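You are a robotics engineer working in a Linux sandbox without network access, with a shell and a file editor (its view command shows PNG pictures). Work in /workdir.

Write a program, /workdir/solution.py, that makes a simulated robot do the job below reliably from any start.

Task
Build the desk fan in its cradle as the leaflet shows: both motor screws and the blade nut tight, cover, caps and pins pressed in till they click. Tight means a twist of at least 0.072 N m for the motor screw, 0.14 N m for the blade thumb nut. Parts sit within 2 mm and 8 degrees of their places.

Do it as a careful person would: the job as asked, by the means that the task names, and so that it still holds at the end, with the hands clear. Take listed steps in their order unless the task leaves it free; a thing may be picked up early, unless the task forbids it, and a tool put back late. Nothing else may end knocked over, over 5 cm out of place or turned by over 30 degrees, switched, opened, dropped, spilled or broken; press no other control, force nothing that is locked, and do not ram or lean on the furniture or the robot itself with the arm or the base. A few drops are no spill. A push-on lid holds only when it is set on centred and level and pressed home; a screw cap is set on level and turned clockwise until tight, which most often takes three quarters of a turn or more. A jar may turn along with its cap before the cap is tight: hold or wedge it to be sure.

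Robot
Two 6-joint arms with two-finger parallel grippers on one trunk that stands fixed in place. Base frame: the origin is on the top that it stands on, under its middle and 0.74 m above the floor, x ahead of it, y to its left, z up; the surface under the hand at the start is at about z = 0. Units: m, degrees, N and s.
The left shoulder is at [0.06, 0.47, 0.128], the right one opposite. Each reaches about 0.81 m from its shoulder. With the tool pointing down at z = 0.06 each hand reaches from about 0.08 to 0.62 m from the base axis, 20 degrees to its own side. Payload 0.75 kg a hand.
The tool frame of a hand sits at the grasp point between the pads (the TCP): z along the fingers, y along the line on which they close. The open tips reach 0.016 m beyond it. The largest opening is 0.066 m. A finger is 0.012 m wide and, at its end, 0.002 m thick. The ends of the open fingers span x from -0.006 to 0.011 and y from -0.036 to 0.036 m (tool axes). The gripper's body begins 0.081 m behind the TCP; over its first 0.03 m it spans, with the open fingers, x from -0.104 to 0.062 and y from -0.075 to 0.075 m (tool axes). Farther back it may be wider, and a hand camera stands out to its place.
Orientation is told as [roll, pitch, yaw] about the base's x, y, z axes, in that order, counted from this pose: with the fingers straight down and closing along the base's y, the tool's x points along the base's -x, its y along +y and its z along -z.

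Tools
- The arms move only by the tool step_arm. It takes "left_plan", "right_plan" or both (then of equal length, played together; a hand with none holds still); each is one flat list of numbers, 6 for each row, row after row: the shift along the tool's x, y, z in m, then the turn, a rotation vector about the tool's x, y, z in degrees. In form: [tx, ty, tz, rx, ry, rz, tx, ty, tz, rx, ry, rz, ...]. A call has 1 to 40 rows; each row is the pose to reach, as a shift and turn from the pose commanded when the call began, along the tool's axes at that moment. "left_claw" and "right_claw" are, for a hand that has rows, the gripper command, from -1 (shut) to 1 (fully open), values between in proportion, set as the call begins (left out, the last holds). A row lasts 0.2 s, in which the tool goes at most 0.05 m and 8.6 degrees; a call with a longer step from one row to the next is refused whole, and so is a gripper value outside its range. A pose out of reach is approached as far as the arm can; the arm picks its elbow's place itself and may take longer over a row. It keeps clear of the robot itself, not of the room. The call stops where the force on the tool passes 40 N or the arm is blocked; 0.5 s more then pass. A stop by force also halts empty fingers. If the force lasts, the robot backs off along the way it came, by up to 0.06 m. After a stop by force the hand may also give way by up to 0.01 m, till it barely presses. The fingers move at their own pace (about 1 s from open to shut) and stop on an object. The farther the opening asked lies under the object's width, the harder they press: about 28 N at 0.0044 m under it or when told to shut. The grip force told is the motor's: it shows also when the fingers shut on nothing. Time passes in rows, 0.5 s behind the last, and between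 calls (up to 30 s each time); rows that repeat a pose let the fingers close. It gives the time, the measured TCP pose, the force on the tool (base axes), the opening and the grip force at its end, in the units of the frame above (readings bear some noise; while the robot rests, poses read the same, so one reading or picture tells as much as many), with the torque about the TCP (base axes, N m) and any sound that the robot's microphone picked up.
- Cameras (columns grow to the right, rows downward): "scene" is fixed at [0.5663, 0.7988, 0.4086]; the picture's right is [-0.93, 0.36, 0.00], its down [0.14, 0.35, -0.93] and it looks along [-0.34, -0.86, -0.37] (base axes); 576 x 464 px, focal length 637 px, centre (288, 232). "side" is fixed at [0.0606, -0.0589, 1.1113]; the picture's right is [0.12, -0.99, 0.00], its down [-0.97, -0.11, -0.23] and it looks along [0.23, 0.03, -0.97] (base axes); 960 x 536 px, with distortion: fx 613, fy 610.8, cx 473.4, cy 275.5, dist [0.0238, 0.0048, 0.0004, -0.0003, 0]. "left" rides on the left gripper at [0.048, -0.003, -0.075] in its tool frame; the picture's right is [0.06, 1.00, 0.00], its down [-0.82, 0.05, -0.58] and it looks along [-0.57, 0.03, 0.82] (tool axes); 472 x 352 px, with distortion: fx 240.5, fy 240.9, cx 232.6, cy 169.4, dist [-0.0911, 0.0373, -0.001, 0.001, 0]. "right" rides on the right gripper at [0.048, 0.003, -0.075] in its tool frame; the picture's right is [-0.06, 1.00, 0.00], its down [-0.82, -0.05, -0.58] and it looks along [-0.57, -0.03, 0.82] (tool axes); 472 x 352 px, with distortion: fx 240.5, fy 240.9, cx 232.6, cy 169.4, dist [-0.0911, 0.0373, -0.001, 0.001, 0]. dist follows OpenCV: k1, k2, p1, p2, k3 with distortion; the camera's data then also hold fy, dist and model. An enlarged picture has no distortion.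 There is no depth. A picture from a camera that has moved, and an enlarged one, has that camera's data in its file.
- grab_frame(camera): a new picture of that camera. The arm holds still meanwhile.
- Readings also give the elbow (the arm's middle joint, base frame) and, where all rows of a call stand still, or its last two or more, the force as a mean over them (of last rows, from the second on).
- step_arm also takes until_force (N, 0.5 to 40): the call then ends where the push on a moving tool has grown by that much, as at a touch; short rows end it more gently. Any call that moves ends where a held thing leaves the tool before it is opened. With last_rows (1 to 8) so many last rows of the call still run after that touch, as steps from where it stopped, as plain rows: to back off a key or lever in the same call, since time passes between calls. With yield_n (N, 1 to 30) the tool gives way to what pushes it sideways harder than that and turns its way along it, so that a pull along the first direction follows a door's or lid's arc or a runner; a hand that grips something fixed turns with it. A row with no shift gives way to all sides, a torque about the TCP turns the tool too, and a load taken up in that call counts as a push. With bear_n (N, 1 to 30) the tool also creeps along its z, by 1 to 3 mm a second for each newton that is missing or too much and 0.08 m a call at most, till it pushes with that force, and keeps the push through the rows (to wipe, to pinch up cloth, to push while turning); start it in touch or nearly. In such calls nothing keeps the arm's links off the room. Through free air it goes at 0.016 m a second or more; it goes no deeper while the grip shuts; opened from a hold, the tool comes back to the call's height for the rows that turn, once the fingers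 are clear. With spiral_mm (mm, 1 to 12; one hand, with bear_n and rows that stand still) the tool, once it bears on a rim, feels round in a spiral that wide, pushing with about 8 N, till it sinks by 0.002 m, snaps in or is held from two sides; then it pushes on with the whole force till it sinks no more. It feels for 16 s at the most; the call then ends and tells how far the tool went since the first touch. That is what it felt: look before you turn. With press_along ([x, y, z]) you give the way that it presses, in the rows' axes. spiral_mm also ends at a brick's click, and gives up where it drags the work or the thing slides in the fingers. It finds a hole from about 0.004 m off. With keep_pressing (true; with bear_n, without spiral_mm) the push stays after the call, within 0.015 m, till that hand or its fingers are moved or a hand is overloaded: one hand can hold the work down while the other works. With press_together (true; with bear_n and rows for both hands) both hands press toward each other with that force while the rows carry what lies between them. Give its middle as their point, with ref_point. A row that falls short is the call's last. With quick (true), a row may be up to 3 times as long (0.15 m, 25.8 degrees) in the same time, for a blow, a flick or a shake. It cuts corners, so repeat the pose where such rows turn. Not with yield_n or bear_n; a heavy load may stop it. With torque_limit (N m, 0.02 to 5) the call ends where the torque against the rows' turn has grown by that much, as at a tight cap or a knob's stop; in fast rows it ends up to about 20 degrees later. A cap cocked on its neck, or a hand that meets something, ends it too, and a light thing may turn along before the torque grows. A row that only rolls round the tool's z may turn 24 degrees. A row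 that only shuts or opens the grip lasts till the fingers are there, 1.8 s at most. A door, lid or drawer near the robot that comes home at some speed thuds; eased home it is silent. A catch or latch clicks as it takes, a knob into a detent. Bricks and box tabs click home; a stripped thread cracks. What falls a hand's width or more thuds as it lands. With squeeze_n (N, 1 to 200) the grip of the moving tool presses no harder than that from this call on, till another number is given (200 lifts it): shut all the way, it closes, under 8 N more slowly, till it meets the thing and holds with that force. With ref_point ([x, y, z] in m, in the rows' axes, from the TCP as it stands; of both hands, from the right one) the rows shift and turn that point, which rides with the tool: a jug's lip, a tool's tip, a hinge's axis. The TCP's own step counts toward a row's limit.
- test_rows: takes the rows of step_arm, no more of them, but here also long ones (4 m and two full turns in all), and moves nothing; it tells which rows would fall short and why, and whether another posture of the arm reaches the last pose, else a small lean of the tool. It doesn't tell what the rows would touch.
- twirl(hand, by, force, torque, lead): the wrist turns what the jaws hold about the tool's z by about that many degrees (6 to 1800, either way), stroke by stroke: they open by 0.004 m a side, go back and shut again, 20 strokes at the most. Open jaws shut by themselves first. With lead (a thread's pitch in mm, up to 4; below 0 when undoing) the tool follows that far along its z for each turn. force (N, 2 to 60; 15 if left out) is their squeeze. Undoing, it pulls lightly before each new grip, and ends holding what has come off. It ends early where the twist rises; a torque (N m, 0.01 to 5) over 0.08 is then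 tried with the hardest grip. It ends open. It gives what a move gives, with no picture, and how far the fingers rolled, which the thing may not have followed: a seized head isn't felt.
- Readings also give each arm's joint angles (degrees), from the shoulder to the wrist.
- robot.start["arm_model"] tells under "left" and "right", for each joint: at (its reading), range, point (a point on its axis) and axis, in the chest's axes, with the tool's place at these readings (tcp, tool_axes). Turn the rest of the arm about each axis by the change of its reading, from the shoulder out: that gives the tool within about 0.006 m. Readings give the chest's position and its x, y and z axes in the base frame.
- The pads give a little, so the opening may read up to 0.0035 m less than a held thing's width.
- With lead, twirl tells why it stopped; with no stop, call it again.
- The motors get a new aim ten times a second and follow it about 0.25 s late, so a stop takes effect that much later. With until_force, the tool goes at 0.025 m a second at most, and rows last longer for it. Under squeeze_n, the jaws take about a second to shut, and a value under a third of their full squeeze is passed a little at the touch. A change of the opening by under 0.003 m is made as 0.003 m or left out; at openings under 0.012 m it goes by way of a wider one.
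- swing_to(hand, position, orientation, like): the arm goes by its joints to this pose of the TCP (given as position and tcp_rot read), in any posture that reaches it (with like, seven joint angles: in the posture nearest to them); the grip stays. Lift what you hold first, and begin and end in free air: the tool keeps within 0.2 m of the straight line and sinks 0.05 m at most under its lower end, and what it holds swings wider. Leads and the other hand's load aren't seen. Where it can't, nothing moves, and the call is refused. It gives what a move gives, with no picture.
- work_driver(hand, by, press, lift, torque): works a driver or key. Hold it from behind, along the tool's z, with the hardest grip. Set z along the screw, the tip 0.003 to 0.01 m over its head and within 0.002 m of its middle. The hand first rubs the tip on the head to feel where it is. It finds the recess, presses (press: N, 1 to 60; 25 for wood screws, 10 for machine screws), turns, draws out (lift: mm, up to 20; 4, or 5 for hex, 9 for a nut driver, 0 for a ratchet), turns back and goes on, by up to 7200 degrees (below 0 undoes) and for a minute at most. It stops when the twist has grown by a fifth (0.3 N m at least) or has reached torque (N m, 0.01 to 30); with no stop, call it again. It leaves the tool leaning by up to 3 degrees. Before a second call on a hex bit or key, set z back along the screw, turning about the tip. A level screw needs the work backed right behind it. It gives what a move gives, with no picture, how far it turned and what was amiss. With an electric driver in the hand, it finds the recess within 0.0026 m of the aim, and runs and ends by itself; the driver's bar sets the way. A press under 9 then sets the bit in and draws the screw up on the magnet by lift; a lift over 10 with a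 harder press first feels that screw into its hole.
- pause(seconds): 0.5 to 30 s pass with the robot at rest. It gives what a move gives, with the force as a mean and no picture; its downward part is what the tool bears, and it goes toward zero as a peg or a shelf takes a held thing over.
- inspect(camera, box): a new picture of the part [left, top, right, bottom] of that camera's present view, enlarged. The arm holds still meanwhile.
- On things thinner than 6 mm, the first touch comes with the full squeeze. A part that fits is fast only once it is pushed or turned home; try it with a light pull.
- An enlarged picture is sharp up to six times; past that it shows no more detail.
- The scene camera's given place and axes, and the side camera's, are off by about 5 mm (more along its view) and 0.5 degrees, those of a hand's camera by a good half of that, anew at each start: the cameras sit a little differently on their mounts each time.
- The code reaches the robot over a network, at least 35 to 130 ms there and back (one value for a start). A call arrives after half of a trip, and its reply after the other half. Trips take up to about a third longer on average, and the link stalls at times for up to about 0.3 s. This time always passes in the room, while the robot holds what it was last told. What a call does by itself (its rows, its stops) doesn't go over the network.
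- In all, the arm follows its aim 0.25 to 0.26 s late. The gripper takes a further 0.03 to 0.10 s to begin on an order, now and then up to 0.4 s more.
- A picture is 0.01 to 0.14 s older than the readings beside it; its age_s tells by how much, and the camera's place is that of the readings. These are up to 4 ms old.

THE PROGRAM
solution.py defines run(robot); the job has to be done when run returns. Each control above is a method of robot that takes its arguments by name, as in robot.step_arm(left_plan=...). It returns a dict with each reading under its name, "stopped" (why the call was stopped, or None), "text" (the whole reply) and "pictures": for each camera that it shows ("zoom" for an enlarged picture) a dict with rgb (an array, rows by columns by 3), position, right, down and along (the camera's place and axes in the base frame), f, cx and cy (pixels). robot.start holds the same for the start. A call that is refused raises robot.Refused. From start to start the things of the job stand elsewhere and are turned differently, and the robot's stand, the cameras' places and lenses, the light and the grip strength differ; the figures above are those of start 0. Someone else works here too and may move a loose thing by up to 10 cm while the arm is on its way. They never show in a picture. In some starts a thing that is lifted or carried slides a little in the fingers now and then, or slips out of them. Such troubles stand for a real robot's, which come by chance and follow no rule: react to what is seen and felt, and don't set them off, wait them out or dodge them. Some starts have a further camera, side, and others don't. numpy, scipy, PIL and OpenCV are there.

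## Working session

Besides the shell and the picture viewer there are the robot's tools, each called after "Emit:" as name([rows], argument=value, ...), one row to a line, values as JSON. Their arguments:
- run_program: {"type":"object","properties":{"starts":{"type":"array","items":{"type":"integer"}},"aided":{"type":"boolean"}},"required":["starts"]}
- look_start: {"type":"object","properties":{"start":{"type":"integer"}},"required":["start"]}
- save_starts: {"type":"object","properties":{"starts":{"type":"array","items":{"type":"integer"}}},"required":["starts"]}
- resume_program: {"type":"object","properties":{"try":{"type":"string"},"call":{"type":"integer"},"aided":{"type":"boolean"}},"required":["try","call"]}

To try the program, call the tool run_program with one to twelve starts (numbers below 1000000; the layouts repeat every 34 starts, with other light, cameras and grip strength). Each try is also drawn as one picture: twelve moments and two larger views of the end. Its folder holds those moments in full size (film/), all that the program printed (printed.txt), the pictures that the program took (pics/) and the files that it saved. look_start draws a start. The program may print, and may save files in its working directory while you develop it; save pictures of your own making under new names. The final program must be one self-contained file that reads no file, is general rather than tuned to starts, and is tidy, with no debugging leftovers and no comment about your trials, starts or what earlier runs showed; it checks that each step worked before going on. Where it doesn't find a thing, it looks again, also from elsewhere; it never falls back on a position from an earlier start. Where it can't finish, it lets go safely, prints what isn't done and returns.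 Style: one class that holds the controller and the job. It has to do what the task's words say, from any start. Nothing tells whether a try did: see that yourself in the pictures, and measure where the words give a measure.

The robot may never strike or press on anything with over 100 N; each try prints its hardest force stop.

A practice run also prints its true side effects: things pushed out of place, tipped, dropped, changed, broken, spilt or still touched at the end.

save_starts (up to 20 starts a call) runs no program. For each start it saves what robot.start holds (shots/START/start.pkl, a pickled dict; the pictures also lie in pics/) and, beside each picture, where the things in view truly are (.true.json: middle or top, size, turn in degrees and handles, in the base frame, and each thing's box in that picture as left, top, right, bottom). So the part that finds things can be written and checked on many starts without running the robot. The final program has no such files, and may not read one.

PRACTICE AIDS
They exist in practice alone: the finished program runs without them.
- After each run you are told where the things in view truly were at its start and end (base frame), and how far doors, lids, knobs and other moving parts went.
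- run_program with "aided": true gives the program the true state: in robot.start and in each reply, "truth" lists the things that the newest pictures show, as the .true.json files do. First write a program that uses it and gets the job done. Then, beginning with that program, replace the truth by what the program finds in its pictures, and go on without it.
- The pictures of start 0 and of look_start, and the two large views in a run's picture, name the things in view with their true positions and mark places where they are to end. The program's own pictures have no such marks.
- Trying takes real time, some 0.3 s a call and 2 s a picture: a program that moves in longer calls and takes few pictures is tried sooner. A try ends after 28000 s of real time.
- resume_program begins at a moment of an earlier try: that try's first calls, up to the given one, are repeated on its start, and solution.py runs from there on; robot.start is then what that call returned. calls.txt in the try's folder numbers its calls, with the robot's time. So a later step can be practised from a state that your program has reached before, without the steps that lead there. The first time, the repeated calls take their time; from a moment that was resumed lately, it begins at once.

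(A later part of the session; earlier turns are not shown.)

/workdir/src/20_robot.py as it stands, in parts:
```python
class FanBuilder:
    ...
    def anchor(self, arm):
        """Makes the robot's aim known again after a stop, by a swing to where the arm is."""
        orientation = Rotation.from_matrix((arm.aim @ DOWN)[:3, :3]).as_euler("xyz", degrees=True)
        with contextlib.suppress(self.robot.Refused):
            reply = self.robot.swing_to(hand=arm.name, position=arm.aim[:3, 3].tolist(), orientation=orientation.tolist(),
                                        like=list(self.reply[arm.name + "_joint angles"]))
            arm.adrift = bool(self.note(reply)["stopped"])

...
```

```bash
cd /workdir; cat > dev/lt <<'E'
#!/bin/bash
# lt RUN pattern before after : log lines round a pattern
grep -v "^ *[~^]*$\|CHECKPOINT\|anchor.*False\|STOPPED\| roll " /workdir/runs/$1/log.txt | sed 's/ [0-9]*r\]/]/; s/  */ /g; s/\[ /[/g' | grep -m${5:-9} -B${3:-8} -A${4:-3} "$2" | cut -c1-${W:-150}
E
chmod +x dev/lt; echo 1; dev/lt 065_start1 "TROUBLE \(some\|the batt\|.*left the\|the push\)" 9 4;  echo; echo 3; dev/lt 065_start3 "TROUBLE the" 9 2
```

```text
1
[351 540s] ===== tightening the motor screws
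[351 540s] >> pick electric driver 0 left lean 14 at [-4.5 424. 6. ]
[354 545s] locate electric driver 0 True share 0.75 ex 0.42 n 186 moved [-0.96 1.73 -0.96 0.43 0.48 -0.14]
[356 548s] locate electric driver 0 True share 0.77 ex 0.39 n 193 moved [0.4 -0.2 0.41 -0.07 -0.15 -0.49]
[358 550s] settle 0.75
[362 554s] settle 0.82
[365 560s] check_load electric driver w 0.0417 share 0.69 ex 0.53 n 173 moved [4.27 0.24 -1.2 -0.07 -1.49 2.3 ]
[371 574s] press [-0.2, -0.3]
[373 577s] check_load electric driver w 0.0417 share 0.65 ex 0.49 n 163 moved [3.71 0.27 -0.23 -0.03 -1.33 2.01]
[377 582s] TROUBLE something holds the left arm back
[377 582s] >> recover
[384 595s] >> insert electric driver [-4.66 424.7 6.42 0. 0. 0. ]
[386 598s] check_load electric driver w 0.0417 share 0.84 ex 0.43 n 213 moved [0.38 -0.21 -3.04 -0.14 -0.19 0.61]
[388 600s] check_load electric driver w 0.0417 share 0.71 ex 0.57 n 177 moved [1.36 -0.13 -4.43 -0.18 -0.44 1.77]
--
[668 987s] >> insert battery [-31.22 -71.54 46.2 0.19 -0.18 -0.2 ]
[670 990s] check_load battery w 0.0363 share 0.86 ex 0.73 n 121 moved [0.4 0.12 -0.14 0.26 -0.26 0.28] ERR [0.7 -1. 0. ]
[671 990s] locate housing 1 True share 0.85 ex 0.63 n 656 moved [-0.08 0.05 0.14 -0.17 0.02 0.25] ERR [-0.5 -0.5 -0.4]
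[673 992s] check_load battery w 0.0363 share 0.89 ex 0.69 n 125 moved [0.34 0.11 -0.09 0.14 -0.1 0.33] ERR [1.1 -0.3 -0. ]
[674 992s] locate housing 1 True share 0.94 ex 0.65 n 651 moved [0.12 -0.35 0.06 -0.01 0.07 -0. ] ERR [-0.4 -0.8 -0.4]
[679 997s] settle 0.29
[681 1000s] lower 2.6 off [0.08 0.75 2.62 0.31 -0.23 0.07] xy [0.08 0.75]
[685 1004s] locate battery 6 True share 1.00 ex 0.89 n 155 moved [-1.5 0.31 0.26 -0.39 5.88 -0.23] ERR [0.6 -0.7 -0.6]
[686 1004s] locate housing 1 True share 0.92 ex 0.64 n 827 moved [-0.26 0.05 0.1 -0.02 -0. -0.01] ERR [-0.6 -0.8 -0.4]
[686 1004s] TROUBLE the battery doesn't sit at its place
[686 1004s] >> recover
[690 1010s] >> find battery 6
[692 1012s] locate battery 6 True share 1.00 ex 0.92 n 155 moved [0.51 0.21 0.03 -0.27 -0.31 -0.01] ERR [0.1 -0.4 -0.6]
[692 1012s] >> pick battery 6 right lean 5 at [-32.77 -70.46 49.46]
--
[828 1184s] press [1.3, -0.1, -1.0]
[830 1186s] thumb speed wheel cap 10 True
[831 1188s] ===== front guard
[834 1191s] locate housing 1 True share 0.99 ex 0.72 n 706 moved [-0.28 -0.09 0.24 0.37 -0.2 0.2 ] ERR [-0.1 -0.1 -0.3]
[834 1191s] >> pick front guard 2 right lean 0 at [-107.88 -242.51 -0.07]
[837 1196s] locate front guard 2 True share 0.96 ex 0.77 n 457 moved [0.11 -0.23 0.07 -0.13 -0.19 -0.01] ERR [0.3 -0.5 -0. ]
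[839 1198s] locate front guard 2 True share 0.91 ex 0.63 n 399 moved [0.04 0.15 0.18 -0.04 0.05 -0.05] ERR [0.2 -0.4 0.1]
[840 1199s] settle 0.62
[841 1200s] settle 0.24
[843 1203s] TROUBLE stopped in row 5 (right hand): the held thing left the tool; the commanded pose is now the measured one
[843 1203s] >> recover
[848 1209s] >> find front guard 2
[850 1212s] locate front guard 2 True share 0.97 ex 0.79 n 563 moved [-0.81 -0.39 -0.42 0.23 0.25 -4.82] ERR [-0.8 -0.4 -0.3]
[853 1219s] locate housing 1 True share 0.99 ex 0.73 n 767 moved [-0.2 -0.01 0.29 -0.05 0.12 -0.08] ERR [-0.2 -0.1 -0.2]
--
[973 1400s] check_load push pin w 0.0116 share 1.00 ex 0.87 n 94 moved [1.22 -0.88 0.67 -1.93 -2.74 -0. ] ERR [-0.6 -0.2 0.1]
[976 1404s] settle 0.17
[979 1408s] lower 0.0 off [1.78 -0.1 0.02 -0.99 -0.45 -0.68] xy [-1.43 -1.07]
[988 1422s] settle 0.62
[993 1429s] TEXT heard: snap
[993 1429s] press [1.5, 0.2, -0.4, -1.4, -6.7]
[995 1432s] thumb push pin 14 True
[995 1432s] >> pick push pin 15 right lean 10 at [-140.29 11.62 2.22]
[999 1443s] locate push pin 15 False share 0.11 ex 0.06 n 18 moved [-0.04 0.32 0.2 1.17 -0.47 -0. ] ERR [-9.6 92. 0. ]
[999 1443s] TROUBLE the push pin isn't where it was
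[999 1443s] >> recover
[1003 1448s] >> find push pin 15
[1008 1460s] examine [-129.62 0.02 6. ] -> None
[1019 1501s] examine [-120.47 -92.79 3.47] -> [-120.07 -92.31 5. ] tilt 80 share 0.96 ex 0.73 n 142 moved

3
[448 666s] settle 0.44
[452 675s] lower -0.6 off [0.98 -0.51 -0.55 0.16 0.11 -0.14] xy [0.98 -0.51]
[456 682s] ===== rotor
[459 690s] locate motor 5 True share 1.00 ex 0.96 n 169 moved [-0.05 0.5 0.03 0.04 0.15 -0.06] ERR [0.3 0.2 0.2]
[460 690s] locate housing 1 True share 0.89 ex 0.50 n 623 moved [0.21 -1. 0.59 -0.24 0.37 -0.09] ERR [0.6 0.1 0.1]
[460 690s] >> pick rotor 4 right lean 0 at [279.74 -346.64 0.22]
[464 702s] locate rotor 4 True share 0.99 ex 0.89 n 322 moved [0.89 -0.92 -0.24 0.02 0. -5.05] ERR [-1. 0.6 -0. ]
[466 704s] locate rotor 4 True share 0.99 ex 0.88 n 280 moved [0.11 0.06 0.01 -0.01 -0.04 0.01] ERR [-1. 0.7 0.2]
[474 711s] settle 0.29
[477 715s] TROUBLE the fingers missed the rotor
[477 715s] >> recover
[481 720s] >> find rotor 4
--
[659 947s] >> insert battery [-30.87 -72.54 45.75 0.26 0.06 0.19]
[661 953s] check_load battery w 0.0364 share 0.95 ex 0.66 n 129 moved [0.46 0.16 -0.07 0.4 -1.21 -0.24] ERR [1.6 -0.5 -0.2]
[662 953s] locate housing 1 True share 0.69 ex 0.37 n 211 moved [0.67 -0.4 0.46 -0.27 0.22 0.41] ERR [0.1 -0.7 -0. ]
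[664 954s] check_load battery w 0.0364 share 0.95 ex 0.69 n 129 moved [0.39 0.12 0.07 0.29 -1.03 -0.28] ERR [1.1 -0.1 -0.5]
[665 954s] locate housing 1 True share 0.75 ex 0.46 n 236 moved [-0.25 -0.34 0.14 -0.52 0.12 -0.19] ERR [-0.1 -0.8 -0.4]
[676 966s] settle 0.74
[678 969s] lower 1.6 off [-0.61 -0.09 1.62 0.14 0.95 -0.34] xy [-0.6 -0.08]
[682 973s] locate battery 6 True share 1.00 ex 0.91 n 155 moved [-1.04 0.12 0.15 0.73 3.98 0.05] ERR [0.4 -0.7 -0.5]
[683 973s] locate housing 1 True share 0.81 ex 0.59 n 346 moved [-0.24 -0.14 -0.22 -0.27 0.5 -0.26] ERR [-0.1 -0.8 -0.7]
[683 973s] TROUBLE the battery doesn't sit at its place
[683 973s] >> recover
[686 977s] TROUBLE out of the left arm's reach
--
[703 1003s] >> insert battery [-30.15 -72.68 47.76 -0.81 0.89 0.16]
[705 1004s] check_load battery w 0.0364 share 0.95 ex 0.74 n 135 moved [0.31 0.17 0.34 -0.17 0.03 0.83] ERR [-0.1 0.6 0.4]
[706 1004s] locate housing 1 True share 0.78 ex 0.53 n 476 moved [0.17 0.88 0.15 0.6 -0.85 0.01] ERR [-0.3 -0.2 -0.4]
[708 1006s] check_load battery w 0.0364 share 0.94 ex 0.79 n 134 moved [0.44 0.27 0.21 0.23 -0.09 0.83] ERR [0.3 0.1 -0.5]
[709 1006s] locate housing 1 True share 0.93 ex 0.61 n 523 moved [0.05 0.18 0.04 0.08 -0.03 -0.02] ERR [-0.2 -0. -0.5]
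[710 1008s] settle 0.23
[712 1010s] lower 2.6 off [0.33 0.98 2.61 0.13 -0.12 0.21] xy [0.33 0.99]
[716 1014s] locate battery 6 True share 1.00 ex 0.86 n 155 moved [-1.03 -0.44 0.4 0.33 5.93 -0.22] ERR [0.6 0.6 -0.1]
[717 1014s] locate housing 1 True share 0.94 ex 0.60 n 671 moved [0.16 -0.15 0.51 0.14 0.01 -0.09] ERR [-0.1 -0.2 0. ]
[717 1014s] TROUBLE the battery doesn't sit at its place
[717 1014s] >> recover
[721 1020s] >> find battery 6
```

```bash
cd /workdir; ls; wc -l src/*.py; cat solution.py; ls runs 2>/dev/null | tail -12
```

```text
ck
data
dev
exp
pics
runs
shots
solution.py
src
start0
v
   142 src/00_head.py
    70 src/10_models.py
   145 src/12_parts.py
    52 src/15_tables.py
   313 src/20_robot.py
   182 src/30_vision.py
   108 src/40_look.py
    66 src/42_survey.py
   115 src/44_detect.py
   206 src/50_things.py
   114 src/54_plan.py
   200 src/55_handle.py
   259 src/60_job.py
  1972 total
import sys; sys.path.insert(0,'/workdir/dev')
from run import *
import run as R
@guarded
def run(robot):
    job(robot,limit=5)
064_start0
064_start12
064_start18
064_start2
064_start21
064_start23
065_start1
065_start18
065_start2
065_start3
065_start4
065_start6
```

```bash
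cd /workdir; cat src/00_head.py src/10_models.py src/12_parts.py src/15_tables.py
```

```text
"""Builds the desk fan in its cradle, in the order of the leaflet.

The arms' readings are too rough for the fits, so every grasp and every
insertion is steered by the hand cameras: edge models of the parts are fitted
to enlarged pictures, which gives the pose of the target and of the held part
relative to the fingers.

Poses are 4 x 4 matrices in metres. Part drawings are in millimetres.
"""
import contextlib
import itertools
from types import SimpleNamespace

import cv2
import numpy as np
from scipy.spatial.transform import Rotation

MM, DEG = 1e-3, np.pi / 180
UNITS = np.array([MM, MM, MM, DEG, DEG, DEG])
DOWN = np.diag([-1.0, 1.0, -1.0, 1.0])


# ---------------------------------------------------------------- geometry

def shift(x=0.0, y=0.0, z=0.0):
    pose = np.eye(4)
    pose[:3, 3] = x, y, z
    return pose


def turn(x=0.0, y=0.0, z=0.0):
    """The turn by a rotation vector in degrees."""
    return motion(np.radians([0, 0, 0, x, y, z]))


def motion(step):
    """The pose of a shift (m) and a rotation vector (rad)."""
    pose = shift(*step[:3])
    pose[:3, :3] = cv2.Rodrigues(np.array(step[3:], float))[0]
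    return pose


def step_of(pose):
    return np.r_[pose[:3, 3], Rotation.from_matrix(pose[:3, :3]).as_rotvec()]


def inverse(pose):
    back = np.eye(4)
    back[:3, :3] = pose[:3, :3].T
    back[:3, 3] = -pose[:3, :3].T @ pose[:3, 3]
    return back


def apply(pose, points):
    return np.asarray(points) @ pose[:3, :3].T + pose[:3, 3]


def norm(vectors):
    return np.linalg.norm(vectors, axis=-1)


def unit(vectors):
    return vectors / np.maximum(norm(vectors), 1e-12)[..., None]


def heading(pose):
    return np.degrees(np.arctan2(pose[1, 0], pose[0, 0]))


def tilt(pose):
    return np.degrees(np.arccos(np.clip(pose[2, 2], -1, 1)))


def lying(x, y, yaw=0.0, z=0.0):
    return shift(x, y, z) @ turn(z=yaw)


def lie(height, lean):
    """The pose of a pin with its middle that high (mm) and its axis tilted that far."""
    return shift(z=height * MM) @ turn(y=lean) @ shift(z=-16 * MM)


def belly_down(pose):
    """The pose spun about its z till its x points as far up as it can."""
    return pose @ turn(z=np.degrees(np.arctan2(pose[2, 1], pose[2, 0])))


def raised(pose, height):
    return shift(z=height) @ pose


def blend(start, end, share):
    return start @ motion(step_of(inverse(start) @ end) * share)


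def hinge(axis, angles):
    poses = np.tile(np.eye(4), np.shape(angles) + (1, 1))
    a, b = (axis + 1) % 3, (axis + 2) % 3
    poses[..., a, a] = poses[..., b, b] = np.cos(angles)
    poses[..., b, a], poses[..., a, b] = np.sin(angles), -np.sin(angles)
    return poses


# -------------------------------------------------------------------- arms
# Joint angles are in radians and count the same way round for both arms.

AXES, CRANK = (2, 1, 1, 0, 1, 0), 0.05955
LINKS = (shift(), shift(), shift(CRANK, 0, 0.3) @ turn(y=-90), shift(0.3), shift(), shift())
FLANGE = shift(0.1997) @ turn(y=90)
LOWEST = np.radians([-150, -60, 20, -150, 14, -166])
HIGHEST = np.radians([150, 66, 165, 150, 120, 166])


def chain(base, angles):
    """The frames of the six joints and of the tool, for one or many postures."""
    frames, frame = [], base
    for link, axis, angle in zip(LINKS, AXES, np.moveaxis(np.asarray(angles), -1, 0)):
        frame = frame @ link @ hinge(axis, angle)
        frames.append(frame)
    return np.stack(frames + [frame @ FLANGE], -3)


def jacobian(frames, point):
    axes = frames[np.arange(6), :3, AXES]
    return np.r_[np.cross(axes, point - frames[:6, :3, 3]).T, axes.T]


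def posture(base, pose):
    """The joint angles that reach the tool pose, or None."""
    wrist = inverse(base) @ pose @ inverse(FLANGE)
    (x, y, z), upper = wrist[:3, 3], np.hypot(CRANK, 0.3)
    cosine = (x * x + y * y + z * z - upper ** 2 - 0.09) / (0.6 * upper)
    if abs(cosine) > 1:
        return None
    bend, crank, waist = np.arccos(cosine), np.arctan2(CRANK, 0.3), np.arctan2(y, x)
    lift = np.arctan2(np.hypot(x, y), z) - np.arctan2(0.3 * np.sin(bend), upper + 0.3 * cosine)
    rest = hinge(1, np.pi / 2 - lift - bend) @ hinge(2, -waist) @ wrist
    angles = np.array([waist, lift - crank, bend + crank, np.arctan2(rest[1, 0], -rest[2, 0]),
                       np.arccos(np.clip(rest[0, 0], -1, 1)), np.arctan2(rest[0, 1], rest[0, 2])])
    return angles if (angles > LOWEST).all() and (angles < HIGHEST).all() else None


# ------------------------------------------------------------ part drawings
# A tint is the mix of red, green and blue in which a face stands out from
# what lies beyond its edge.

LIGHT, DARK = (0.3, 0.4, 0.3), (-0.3, -0.4, -0.3)
GREEN, ORANGE, TEAL = (-1, 1, 0), (0.7, -0.35, -0.35), (-1, 0.5, 0.5)
BRASS, ROSY, BLUE = (0.7, 0.3, -1), (1, 0, 0), (-0.7, -0.3, 1)
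ANY = (0, 0, 0)


def disc(r, x=0.0, y=0.0):
    a = np.linspace(0, 2 * np.pi, 72, endpoint=False)
    return np.c_[x + r * np.cos(a), y + r * np.sin(a)]


def oblong(x0, x1, y0, y1, r=0.0):
    x0, x1, y0, y1 = min(x0, x1), max(x0, x1), min(y0, y1), max(y0, y1)
    arcs = np.split(disc(r), 4)
    corners = [(x1 - r, y1 - r), (x0 + r, y1 - r), (x0 + r, y0 + r), (x1 - r, y0 + r)]
    return np.vstack([np.vstack([arcs[i], arcs[(i + 1) % 4][:1]]) + c for i, c in enumerate(corners)])


def drawing(step, faces=(), tubes=(), lines=(), floor=0.0):
    """An edge model with a relief map that tells what the part hides.

    faces: (height, tint, outline, holes...), seen from above; no tint, no edges.
    tubes: (start, end, start radius, end radius, tint), seen by their outlines.
    lines: (tint, points...), with the face on their left.
    floor: the height under which the faces hide nothing.
    """
    lines = list(lines)
    for z, tint, outline, *holes in faces:
        if tint is not None:
            lines += [rim(tint, z, loop) for loop in [outline] + [hole[::-1] for hole in holes]]
    points, tangents, tints = [np.zeros((0, 3))], [np.zeros((0, 3))], []
    for tint, *path in lines:
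        path = np.array(path, float)
        run = np.r_[0, np.cumsum(norm(np.diff(path, axis=0)))]
        count = max(int(round(run[-1] / step)), 2)
        at = (np.arange(count) + 0.5) * run[-1] / count
        piece = np.searchsorted(run, at) - 1
        along = unit(path[piece + 1] - path[piece])
        points.append(path[piece] + along * (at - run[piece])[:, None])
        tangents.append(along)
        tints += [tint] * count
    relief = np.full((800, 800), -np.inf, np.float32)
    for z, _, *loops in sorted(faces, key=lambda face: face[0]):
        mask = np.zeros(relief.shape, np.uint8)
        cv2.fillPoly(mask, [np.round((loop * 2 + 400) * 16).astype(np.int32) for loop in loops], 1, shift=4)
        relief[cv2.erode(mask, np.ones((3, 3), np.uint8)) > 0] = z * MM
    tubes = [(np.array(a) * MM, np.array(b) * MM, ra * MM, rb * MM, tint) for a, b, ra, rb, tint in tubes]
    points = np.vstack(points) * MM
    return SimpleNamespace(points=points, tangents=np.vstack(tangents), tints=np.array(tints, float).reshape(-1, 3),
                           tubes=tubes, relief=relief, step=step * MM, floor=floor * MM,
                           top=max(float(relief.max()), 0.0), doubt=0.3 * MM / np.ptp(points, axis=0).max(),
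                           middle=np.array([0, 0, (points[:, 2].min() + points[:, 2].max()) / 2]))


def post(r, z0, z1, tint, x=0.0, y=0.0):
    return (x, y, z0), (x, y, z1), r, r, tint


def rim(tint, z, loop):
    return (tint, *np.c_[np.vstack([loop, loop[:1]]), np.full(len(loop) + 1, z)])


def round_about(points, count):
    """Copies of the points, turned evenly about z."""
    points = np.array(points, float)
    return [points @ turn(z=360 * i / count)[:points.shape[1], :points.shape[1]].T for i in range(count)]


CORNERS = list(itertools.product((1, -1), repeat=2))


def cradle_drawing():
    faces, tubes, lines = [(8, LIGHT, oblong(-79.5, 79.5, -111.5, 111.5)), (5.8, LIGHT, oblong(116.9, 149.2, -118, 118))], [], []
    for a, b in CORNERS:
        bracket = np.array([(77.65, 68.4), (77.65, 106.8), (40.4, 106.8), (40.4, 99.95), (70.8, 99.95), (70.8, 68.4)]) * (a, b)
        faces += [(8, DARK, bracket[::a * b]), (17, None, bracket)]
        lines.append((DARK, *np.c_[bracket[:3], [24.2] * 3][::a * b]))
    for y in range(-100, 101, 40):
        faces += [(30, None, disc(6.8, 133.05, y)), (5.8, DARK, disc(6.8, 133.05, y))]
        tubes.append(post(6.8, 5.8, 30, DARK, 133.05, y))
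    return drawing(2.5, faces, tubes, lines)


def housing_drawing():
    shell = oblong(-70, 70, -99, 99, 6)
    faces = [(46, LIGHT, shell, oblong(-66.8, 66.8, -37.8, 95.7, 1), oblong(-66.8, 66.8, -95.7, -41, 1)),
             (0.9, GREEN, shell), (39, None, oblong(-69, 69, -98, -39)),
             (38.2, LIGHT, disc(66.6, 0, 29), disc(64.15, 0, 29)), (15.1, LIGHT, disc(17.3, 0, 29), disc(15, 0, 29))]
    faces += [(46, LIGHT, disc(7.5, 58 * a, 29 + 58 * b), disc(3.5, 58 * a, 29 + 58 * b)) for a, b in CORNERS]
    faces += [(22.2, LIGHT, disc(6.1, x, 29), disc(2.8, x, 29)) for x in (26, -26)]
    return drawing(1.5, faces)


def motor_drawing():
    ear = disc(7.2, 26)[np.r_[-22:23]]
    faces = [(24.3, ANY, disc(13.2)), (24.3, None, disc(14)), (27.1, BRASS, disc(5.9)), (46, None, disc(3)), (0, DARK, disc(14))]
    lines = []
    for s in (1, -1):
        faces.append((21.4, None, s * np.vstack([(10, -9.1), (20, -7.1), ear, (20, 7.1), (10, 9.1)]), disc(3.3, 26 * s)))
        lines += [(LIGHT, *np.c_[s * ear, [21.4] * len(ear)]), rim(LIGHT, 21.4, disc(3.3, 26 * s)[::-1]),
                  (LIGHT, (12 * s, -9.1 * s, 21.4), (20 * s, -7.1 * s, 21.4)),
                  (LIGHT, (20 * s, 7.1 * s, 21.4), (12 * s, 9.1 * s, 21.4))]
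    return drawing(1, faces, [post(3, 29, 44, ANY)], lines)


def screw_drawing():
    rims = [rim(ANY, z, disc(r)) for z, r in ((17, 2.85), (17, 3.6), (15.7, 4.5), (12.9, 4.5), (0.8, 2.4))]
    return drawing(0.5, (), [post(4.5, 12.9, 15.7, ANY), post(2.48, 0.8, 12.9, ANY)], rims)


def rotor_drawing():
    blade = [(27, -17, 1.6), (49.2, -22.2, 1.6), (59.2, -14.7, 1.6), (59.9, 11.9, 10), (51.2, 16.9, 10), (13, 0.6, 10)]
    lines = [(LIGHT, *edge) for edge in round_about(blade, 5) + round_about(np.c_[disc(13)[1:11], [10] * 10], 5)]
    faces = [(6, None, face) for face in round_about([(13, -4), (56, 0), (59.9, 11.9), (51.2, 16.9), (13, 0.6)], 5)]
    return drawing(1.5, faces + [(10, None, disc(13))], (), lines + [rim(LIGHT, 10, disc(3)[::-1])])


def nut_drawing():
    a = np.linspace(0, 2 * np.pi, 120, endpoint=False)
    lobes = (12.4 + 0.58 * np.cos(10 * a))[:, None] * np.c_[np.cos(a), np.sin(a)]
    return drawing(1, [(14, ORANGE, lobes), (2.5, ORANGE, lobes)], [post(12.8, 2.5, 14, ORANGE)])


def battery_drawing():
    return drawing(1.5, [(18, ROSY, oblong(-20.1, 20.1, -8.2, 8.2)), (17.5, None, oblong(-32.5, 32.5, -9.2, 9.2))],
                   [((-30, y, 9), (30, y, 9), 9.2, 9.2, TEAL) for y in (9.2, -9.2)])


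def board_drawing():
    faces = [(1.6, GREEN, oblong(-22, 22, -17, 17), disc(1.9, 16), disc(1.9, -16)), (11, (1, -0.5, 0.5), disc(8.2)), (28, None, disc(2.9))]
    return drawing(1, faces, [post(2.9, 12, 25, BRASS)], [rim(BRASS, 28, disc(1.6))])


def cover_drawing():
    shell = oblong(-70, 70, -28.5, 28.5, 6)
    return drawing(1.5, [(19, LIGHT, shell, disc(4.2, 38, -1.6)), (6, LIGHT, shell)])


def wheel_drawing():
    return drawing(1, [(13, ANY, disc(12.7)), (0, DARK, disc(13.9))], [post(13.9, 0, 12, DARK)])


def guard_drawing():
    shell = oblong(-70, 70, -70, 70, 6)
    return drawing(1.5, [(19, LIGHT, shell, disc(64.1), *[disc(4.4, 58.2 * a, 58.2 * b) for a, b in CORNERS]),
                         (6, LIGHT, shell), (19, None, disc(65)), (28.2, LIGHT, disc(20.1), disc(16.5))])


def pin_drawing():
    tubes = [post(6.45, 23.5, 30.5, ANY), post(2.7, 2.6, 23.5, ANY), ((0, 0, 0), (0, 0, 2.6), 1.4, 2.7, ANY)]
    return drawing(0.8, (), tubes, [rim(ANY, 32, disc(5.4)), rim(ANY, 23.5, disc(6.45)), rim(ANY, 0, disc(1.4))])


def hub_drawing():
    pale = (0, 0.3, 0.7)
    return drawing(1.2, [(9.2, ORANGE, disc(19.1)), (5.8, ORANGE, disc(19.1))], (),
                   [rim(pale, 11, disc(11.4)), rim(pale, 11, disc(10.6)[::-1])])


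def driver_drawing():
    """The electric driver, from the tip of its bit."""
    cross = np.vstack(round_about([(5.2, -1.3), (5.2, 1.3), (1.3, 1.3)], 4))
    pad = [(-21.2, y, z) for y, z in ((12.8, 126.3), (12.8, 189.8), (-12.8, 189.8), (-12.8, 126.3), (12.8, 126.3))]
    tubes = [post(5.5, 120, 214, BLUE, 15.5 * a, 15.5 * b) for a, b in CORNERS]
    tubes += [post(3.3, 26, 60, DARK), post(3, 13, 24, DARK), ((0, 0, 0), (0, 0, 8), 0.8, 2.4, DARK)]
    return drawing(2, [(219, None, oblong(-20.5, 20.5, -20.5, 20.5, 5.5))], tubes, [rim(LIGHT, 220, cross), (BLUE, *pad)], 116)


def part(name, model, blocks, fold, level, hold, width, spare=16, closings=None):
    """A kind of part, with its origin in the middle of its underside.

    blocks: the room it takes, as in BENCH. fold: how often it repeats in a full turn (0: round).
    level: the height of its plainest edges as it lies on the bench.
    hold: where the fingers' ends go; width: how wide it is there; spare: how much wider they open.
    closings: the turns about z of the line on which they close, from y.
    """
    balls = [np.c_[model.points, np.full(len(model.points), MM)][::max(len(model.points) // 70, 1)]]
    balls += [np.linspace((*a, ra), (*b, rb), 4) for a, b, ra, rb, _ in model.tubes]
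    balls = np.vstack(balls)
    return SimpleNamespace(name=name, model=model, blocks=np.array(blocks, float), balls=balls, fold=fold, level=level,
                           radius=(norm(balls[:, :2]) + balls[:, 3]).max(),
                           hold=np.array(hold) * MM, width=width * MM, spare=spare * MM,
                           closings=np.arange(0, 360, 15) if closings is None else closings)


def round_block(r, top):
    return 0, 0, 0, r, r, r, top


CRADLE = cradle_drawing()
LEAFLET = drawing(5, (), (), [(LIGHT, (85, 210, 152), (0, 210, 5), (0, -210, 5), (85, -210, 152))])
WHIRL = drawing(5, [(10, LIGHT, disc(61))])
ACROSS = (0, 180)
HOUSING = part("housing", housing_drawing(), [(0, 0, 0, 70, 99, 6, 46)], 1, 43, (0, 29, 6.5), 34.6,
               closings=(0, 180, 20, 160, 200, 340, 40, 140, 220, 320))
MOTOR = part("motor", motor_drawing(), [round_block(14, 27), (0, 0, 0, 33.2, 7.2, 7, 21.4), round_block(3, 46)], 2, 23,
             (0, 0, 14.5), 28, closings=(0, 180, 12, 168, 192, 348))
SCREW = part("motor screw", screw_drawing(), [round_block(4.5, 17)], 0, 4, (0, 0, 12.5), 9, 10)
BLADES = [(*apply(turn(z=yaw), (x, y, 0))[:2], yaw, length, width, 4, 10) for yaw in range(0, 360, 72)
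          for x, y, length, width in ((49, -2.5, 11, 19.5), (29, -4, 10, 13))]
ROTOR = part("rotor", rotor_drawing(), [round_block(20, 10), *BLADES], 5, 6, (0, 0, 6.6), 26, 6)
NUT = part("blade nut", nut_drawing(), [round_block(13, 14)], 10, 13, (0, 0, 4), 25.5, closings=np.arange(0, 360, 18))
BATTERY = part("battery", battery_drawing(), [(0, 0, 0, 33, 18.5, 6, 18)], 2, 13, (0, 0, 5.5), 37, closings=ACROSS)
BOARD = part("speed board", board_drawing(), [(0, 0, 0, 22, 17, 0, 3), round_block(8.2, 11), round_block(3, 28)], 2, 3,
             (0, 0, 4.5), 16.4, 12)
COVER = part("battery cover", cover_drawing(), [(0, 0, 0, 70, 28.5, 6, 19)], 1, 19, (0, 0, 9), 57, 9, ACROSS)
WHEEL = part("speed wheel cap", wheel_drawing(), [round_block(14, 13)], 0, 11, (0, 0, 4), 27.6)
GUARD = part("front guard", guard_drawing(), [(0, 0, 0, 70, 70, 6, 19), round_block(20, 28)], 4, 21, (0, 0, 21.5), 40)
PIN = part("push pin", pin_drawing(), [round_block(6.5, 32)], 0, 5, (0, 0, 27), 12.9, 10)
HUB = part("hub cap", hub_drawing(), [round_block(19.1, 11)], 0, 10, (0, 0, 4), 38.2)
DRIVER = part("electric driver", driver_drawing(), [(0, 0, 0, 21, 21, 5, 220)], 1, 220, (0, 0, 157), 42, 24)

# A finger as a wedge of half spaces (x, y from the pad outward, z | limit), a little oversize.
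FINGER_WEDGE = np.array([[1, 0, 0.39, 0.0158], [-1, 0, 0.39, 0.0100], [0, -1, -0.02, -0.0002],
                         [0, 1, 0.42, 0.0100], [0, 1, 0, 0.028], [1, 0, 0, 0.032], [0, 0, 1, 0.0172],
                         [0, 0, -1, 0.09]])
# The robot as balls (frame, x, y, z, radius in mm); a finger's y counts from its pad.
BODY = np.array([(1, 0, 0, z, 55) for z in (110, 180, 250, 300)] + [(2, 0, 0, 0, 55)]
                + [(2, x, 0, 0, 40) for x in range(60, 301, 48)] + [(6, 0, 0, z, 42) for z in (-160, -120)]
                + [(6, x, y, -86, 20) for x in (-8, 8) for y in range(-60, 61, 24)]
                + [(6, 51, 0, -74, 19), (6, 35, 0, -100, 22), (6, -55, 0, -135, 32)]
                + [(6, x, y, z, 22) for x, z in ((-98, -113), (-76, -116), (-92, -138)) for y in (-10, 10)], float)
FINGER = np.array([(x, 1 + 0.28 * back, 15 - back, 1 + 0.19 * back) for back in (0, 3, 7, 12, 19, 28, 40, 55)
                   for x in np.linspace(-1.9 - 0.21 * back, 6.9 + 0.12 * back, 3)])
# How far (degrees) friction lets each joint trail its aim.
PLAY = np.radians([0.1, 0.65, 0.3, 0.13, 0.15, 0.13])
STIFFNESS = np.array([80, 265, 227, 10, 37, 10])
FINGER_ENDS = np.array([3, 0, 16]) * MM
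# Nearer than this to the axis of its waist, an arm's wrist can't be steered.
WRIST_OUT = 0.085
PARKED = np.radians([-50, -18, 112, 0, 80, 0])
# How far (mm, degrees) an arm's stand, its joint zeros and its camera may be off.
DOUBT = np.r_[np.array([60, 60, 2, 0.5, 0.5, 1.2]) * UNITS, np.radians([0.01, 0.4, 0.4, 3, 2.5, 2.5]),
              np.array([3, 3, 3.5, 0.25, 0.25, 0.25]) * UNITS]

# The bench round the cradle as blocks: x, y, yaw, half length, half width, corner radius, top (mm).
BENCH = {
    "back wall": [(925, 0, 0, 500, 1500, 0, 2000)],
    "side wall": [(0, -1097, 0, 1500, 500, 0, 2000)],
    "leaflet": [(400, 0, 0, 250 - 25 * i, 270, 0, 45 * (i + 1)) for i in range(6)],
    "spares": [(360, 450, 0, 62, 150, 0, 55)],
    "stand": [(37.5, 423.5, 0, 98, 36, 0, 70), (78, 425, 0, 18, 18, 18, 205)],
    "plate": [(0, 0, 0, 79.5, 111.5, 0, 8)],
    "brackets": [(x * a, y * b, 0, dx, dy, 0, 24.2) for a in (1, -1) for b in (1, -1)
                 for x, y, dx, dy in ((74.2, 87.6, 3.5, 19.2), (59, 103.4, 18.6, 3.5))],
    "rack": [(133, 0, 0, 16, 118, 0, 6)] + [(133, y, 0, 7, 7, 7, 38 if y > 50 else 32) for y in range(-100, 101, 40)],
}
# Round its own base the robot refuses to take a hand into this block.
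KEEP_OUT = np.array([(0, 0, 0, 100, 81, 49, 85)], float)
# How a pin may lie: the height of its middle (mm) and the tilt of its axis.
PIN_LIES = (5, 80), (13, 80), (8, 97), (16, 180)
PIN_SLACK = 6, 6, 6, 14, 14, 0.01
RING = np.c_[disc(0.015)[::9], np.zeros(8)]
BENCH_TOP = SimpleNamespace(part=None, pose=shift())
AREA = (-330, 400), (-600, 520)
SPOTS = [(x, y) for i, y in enumerate((0.4, 0.23, 0.07, -0.1, -0.26, -0.4, -0.53))
         for x in (-0.23, -0.07, 0.11, 0.28)[::(-1) ** i]
         if not (x > 0.2 and abs(y) < 0.15 or x < 0 and y > 0.3 or x < -0.2 and y < -0.3)] + [(-0.18, -0.52)]


class Trouble(Exception):
    """A step didn't work out."""
```

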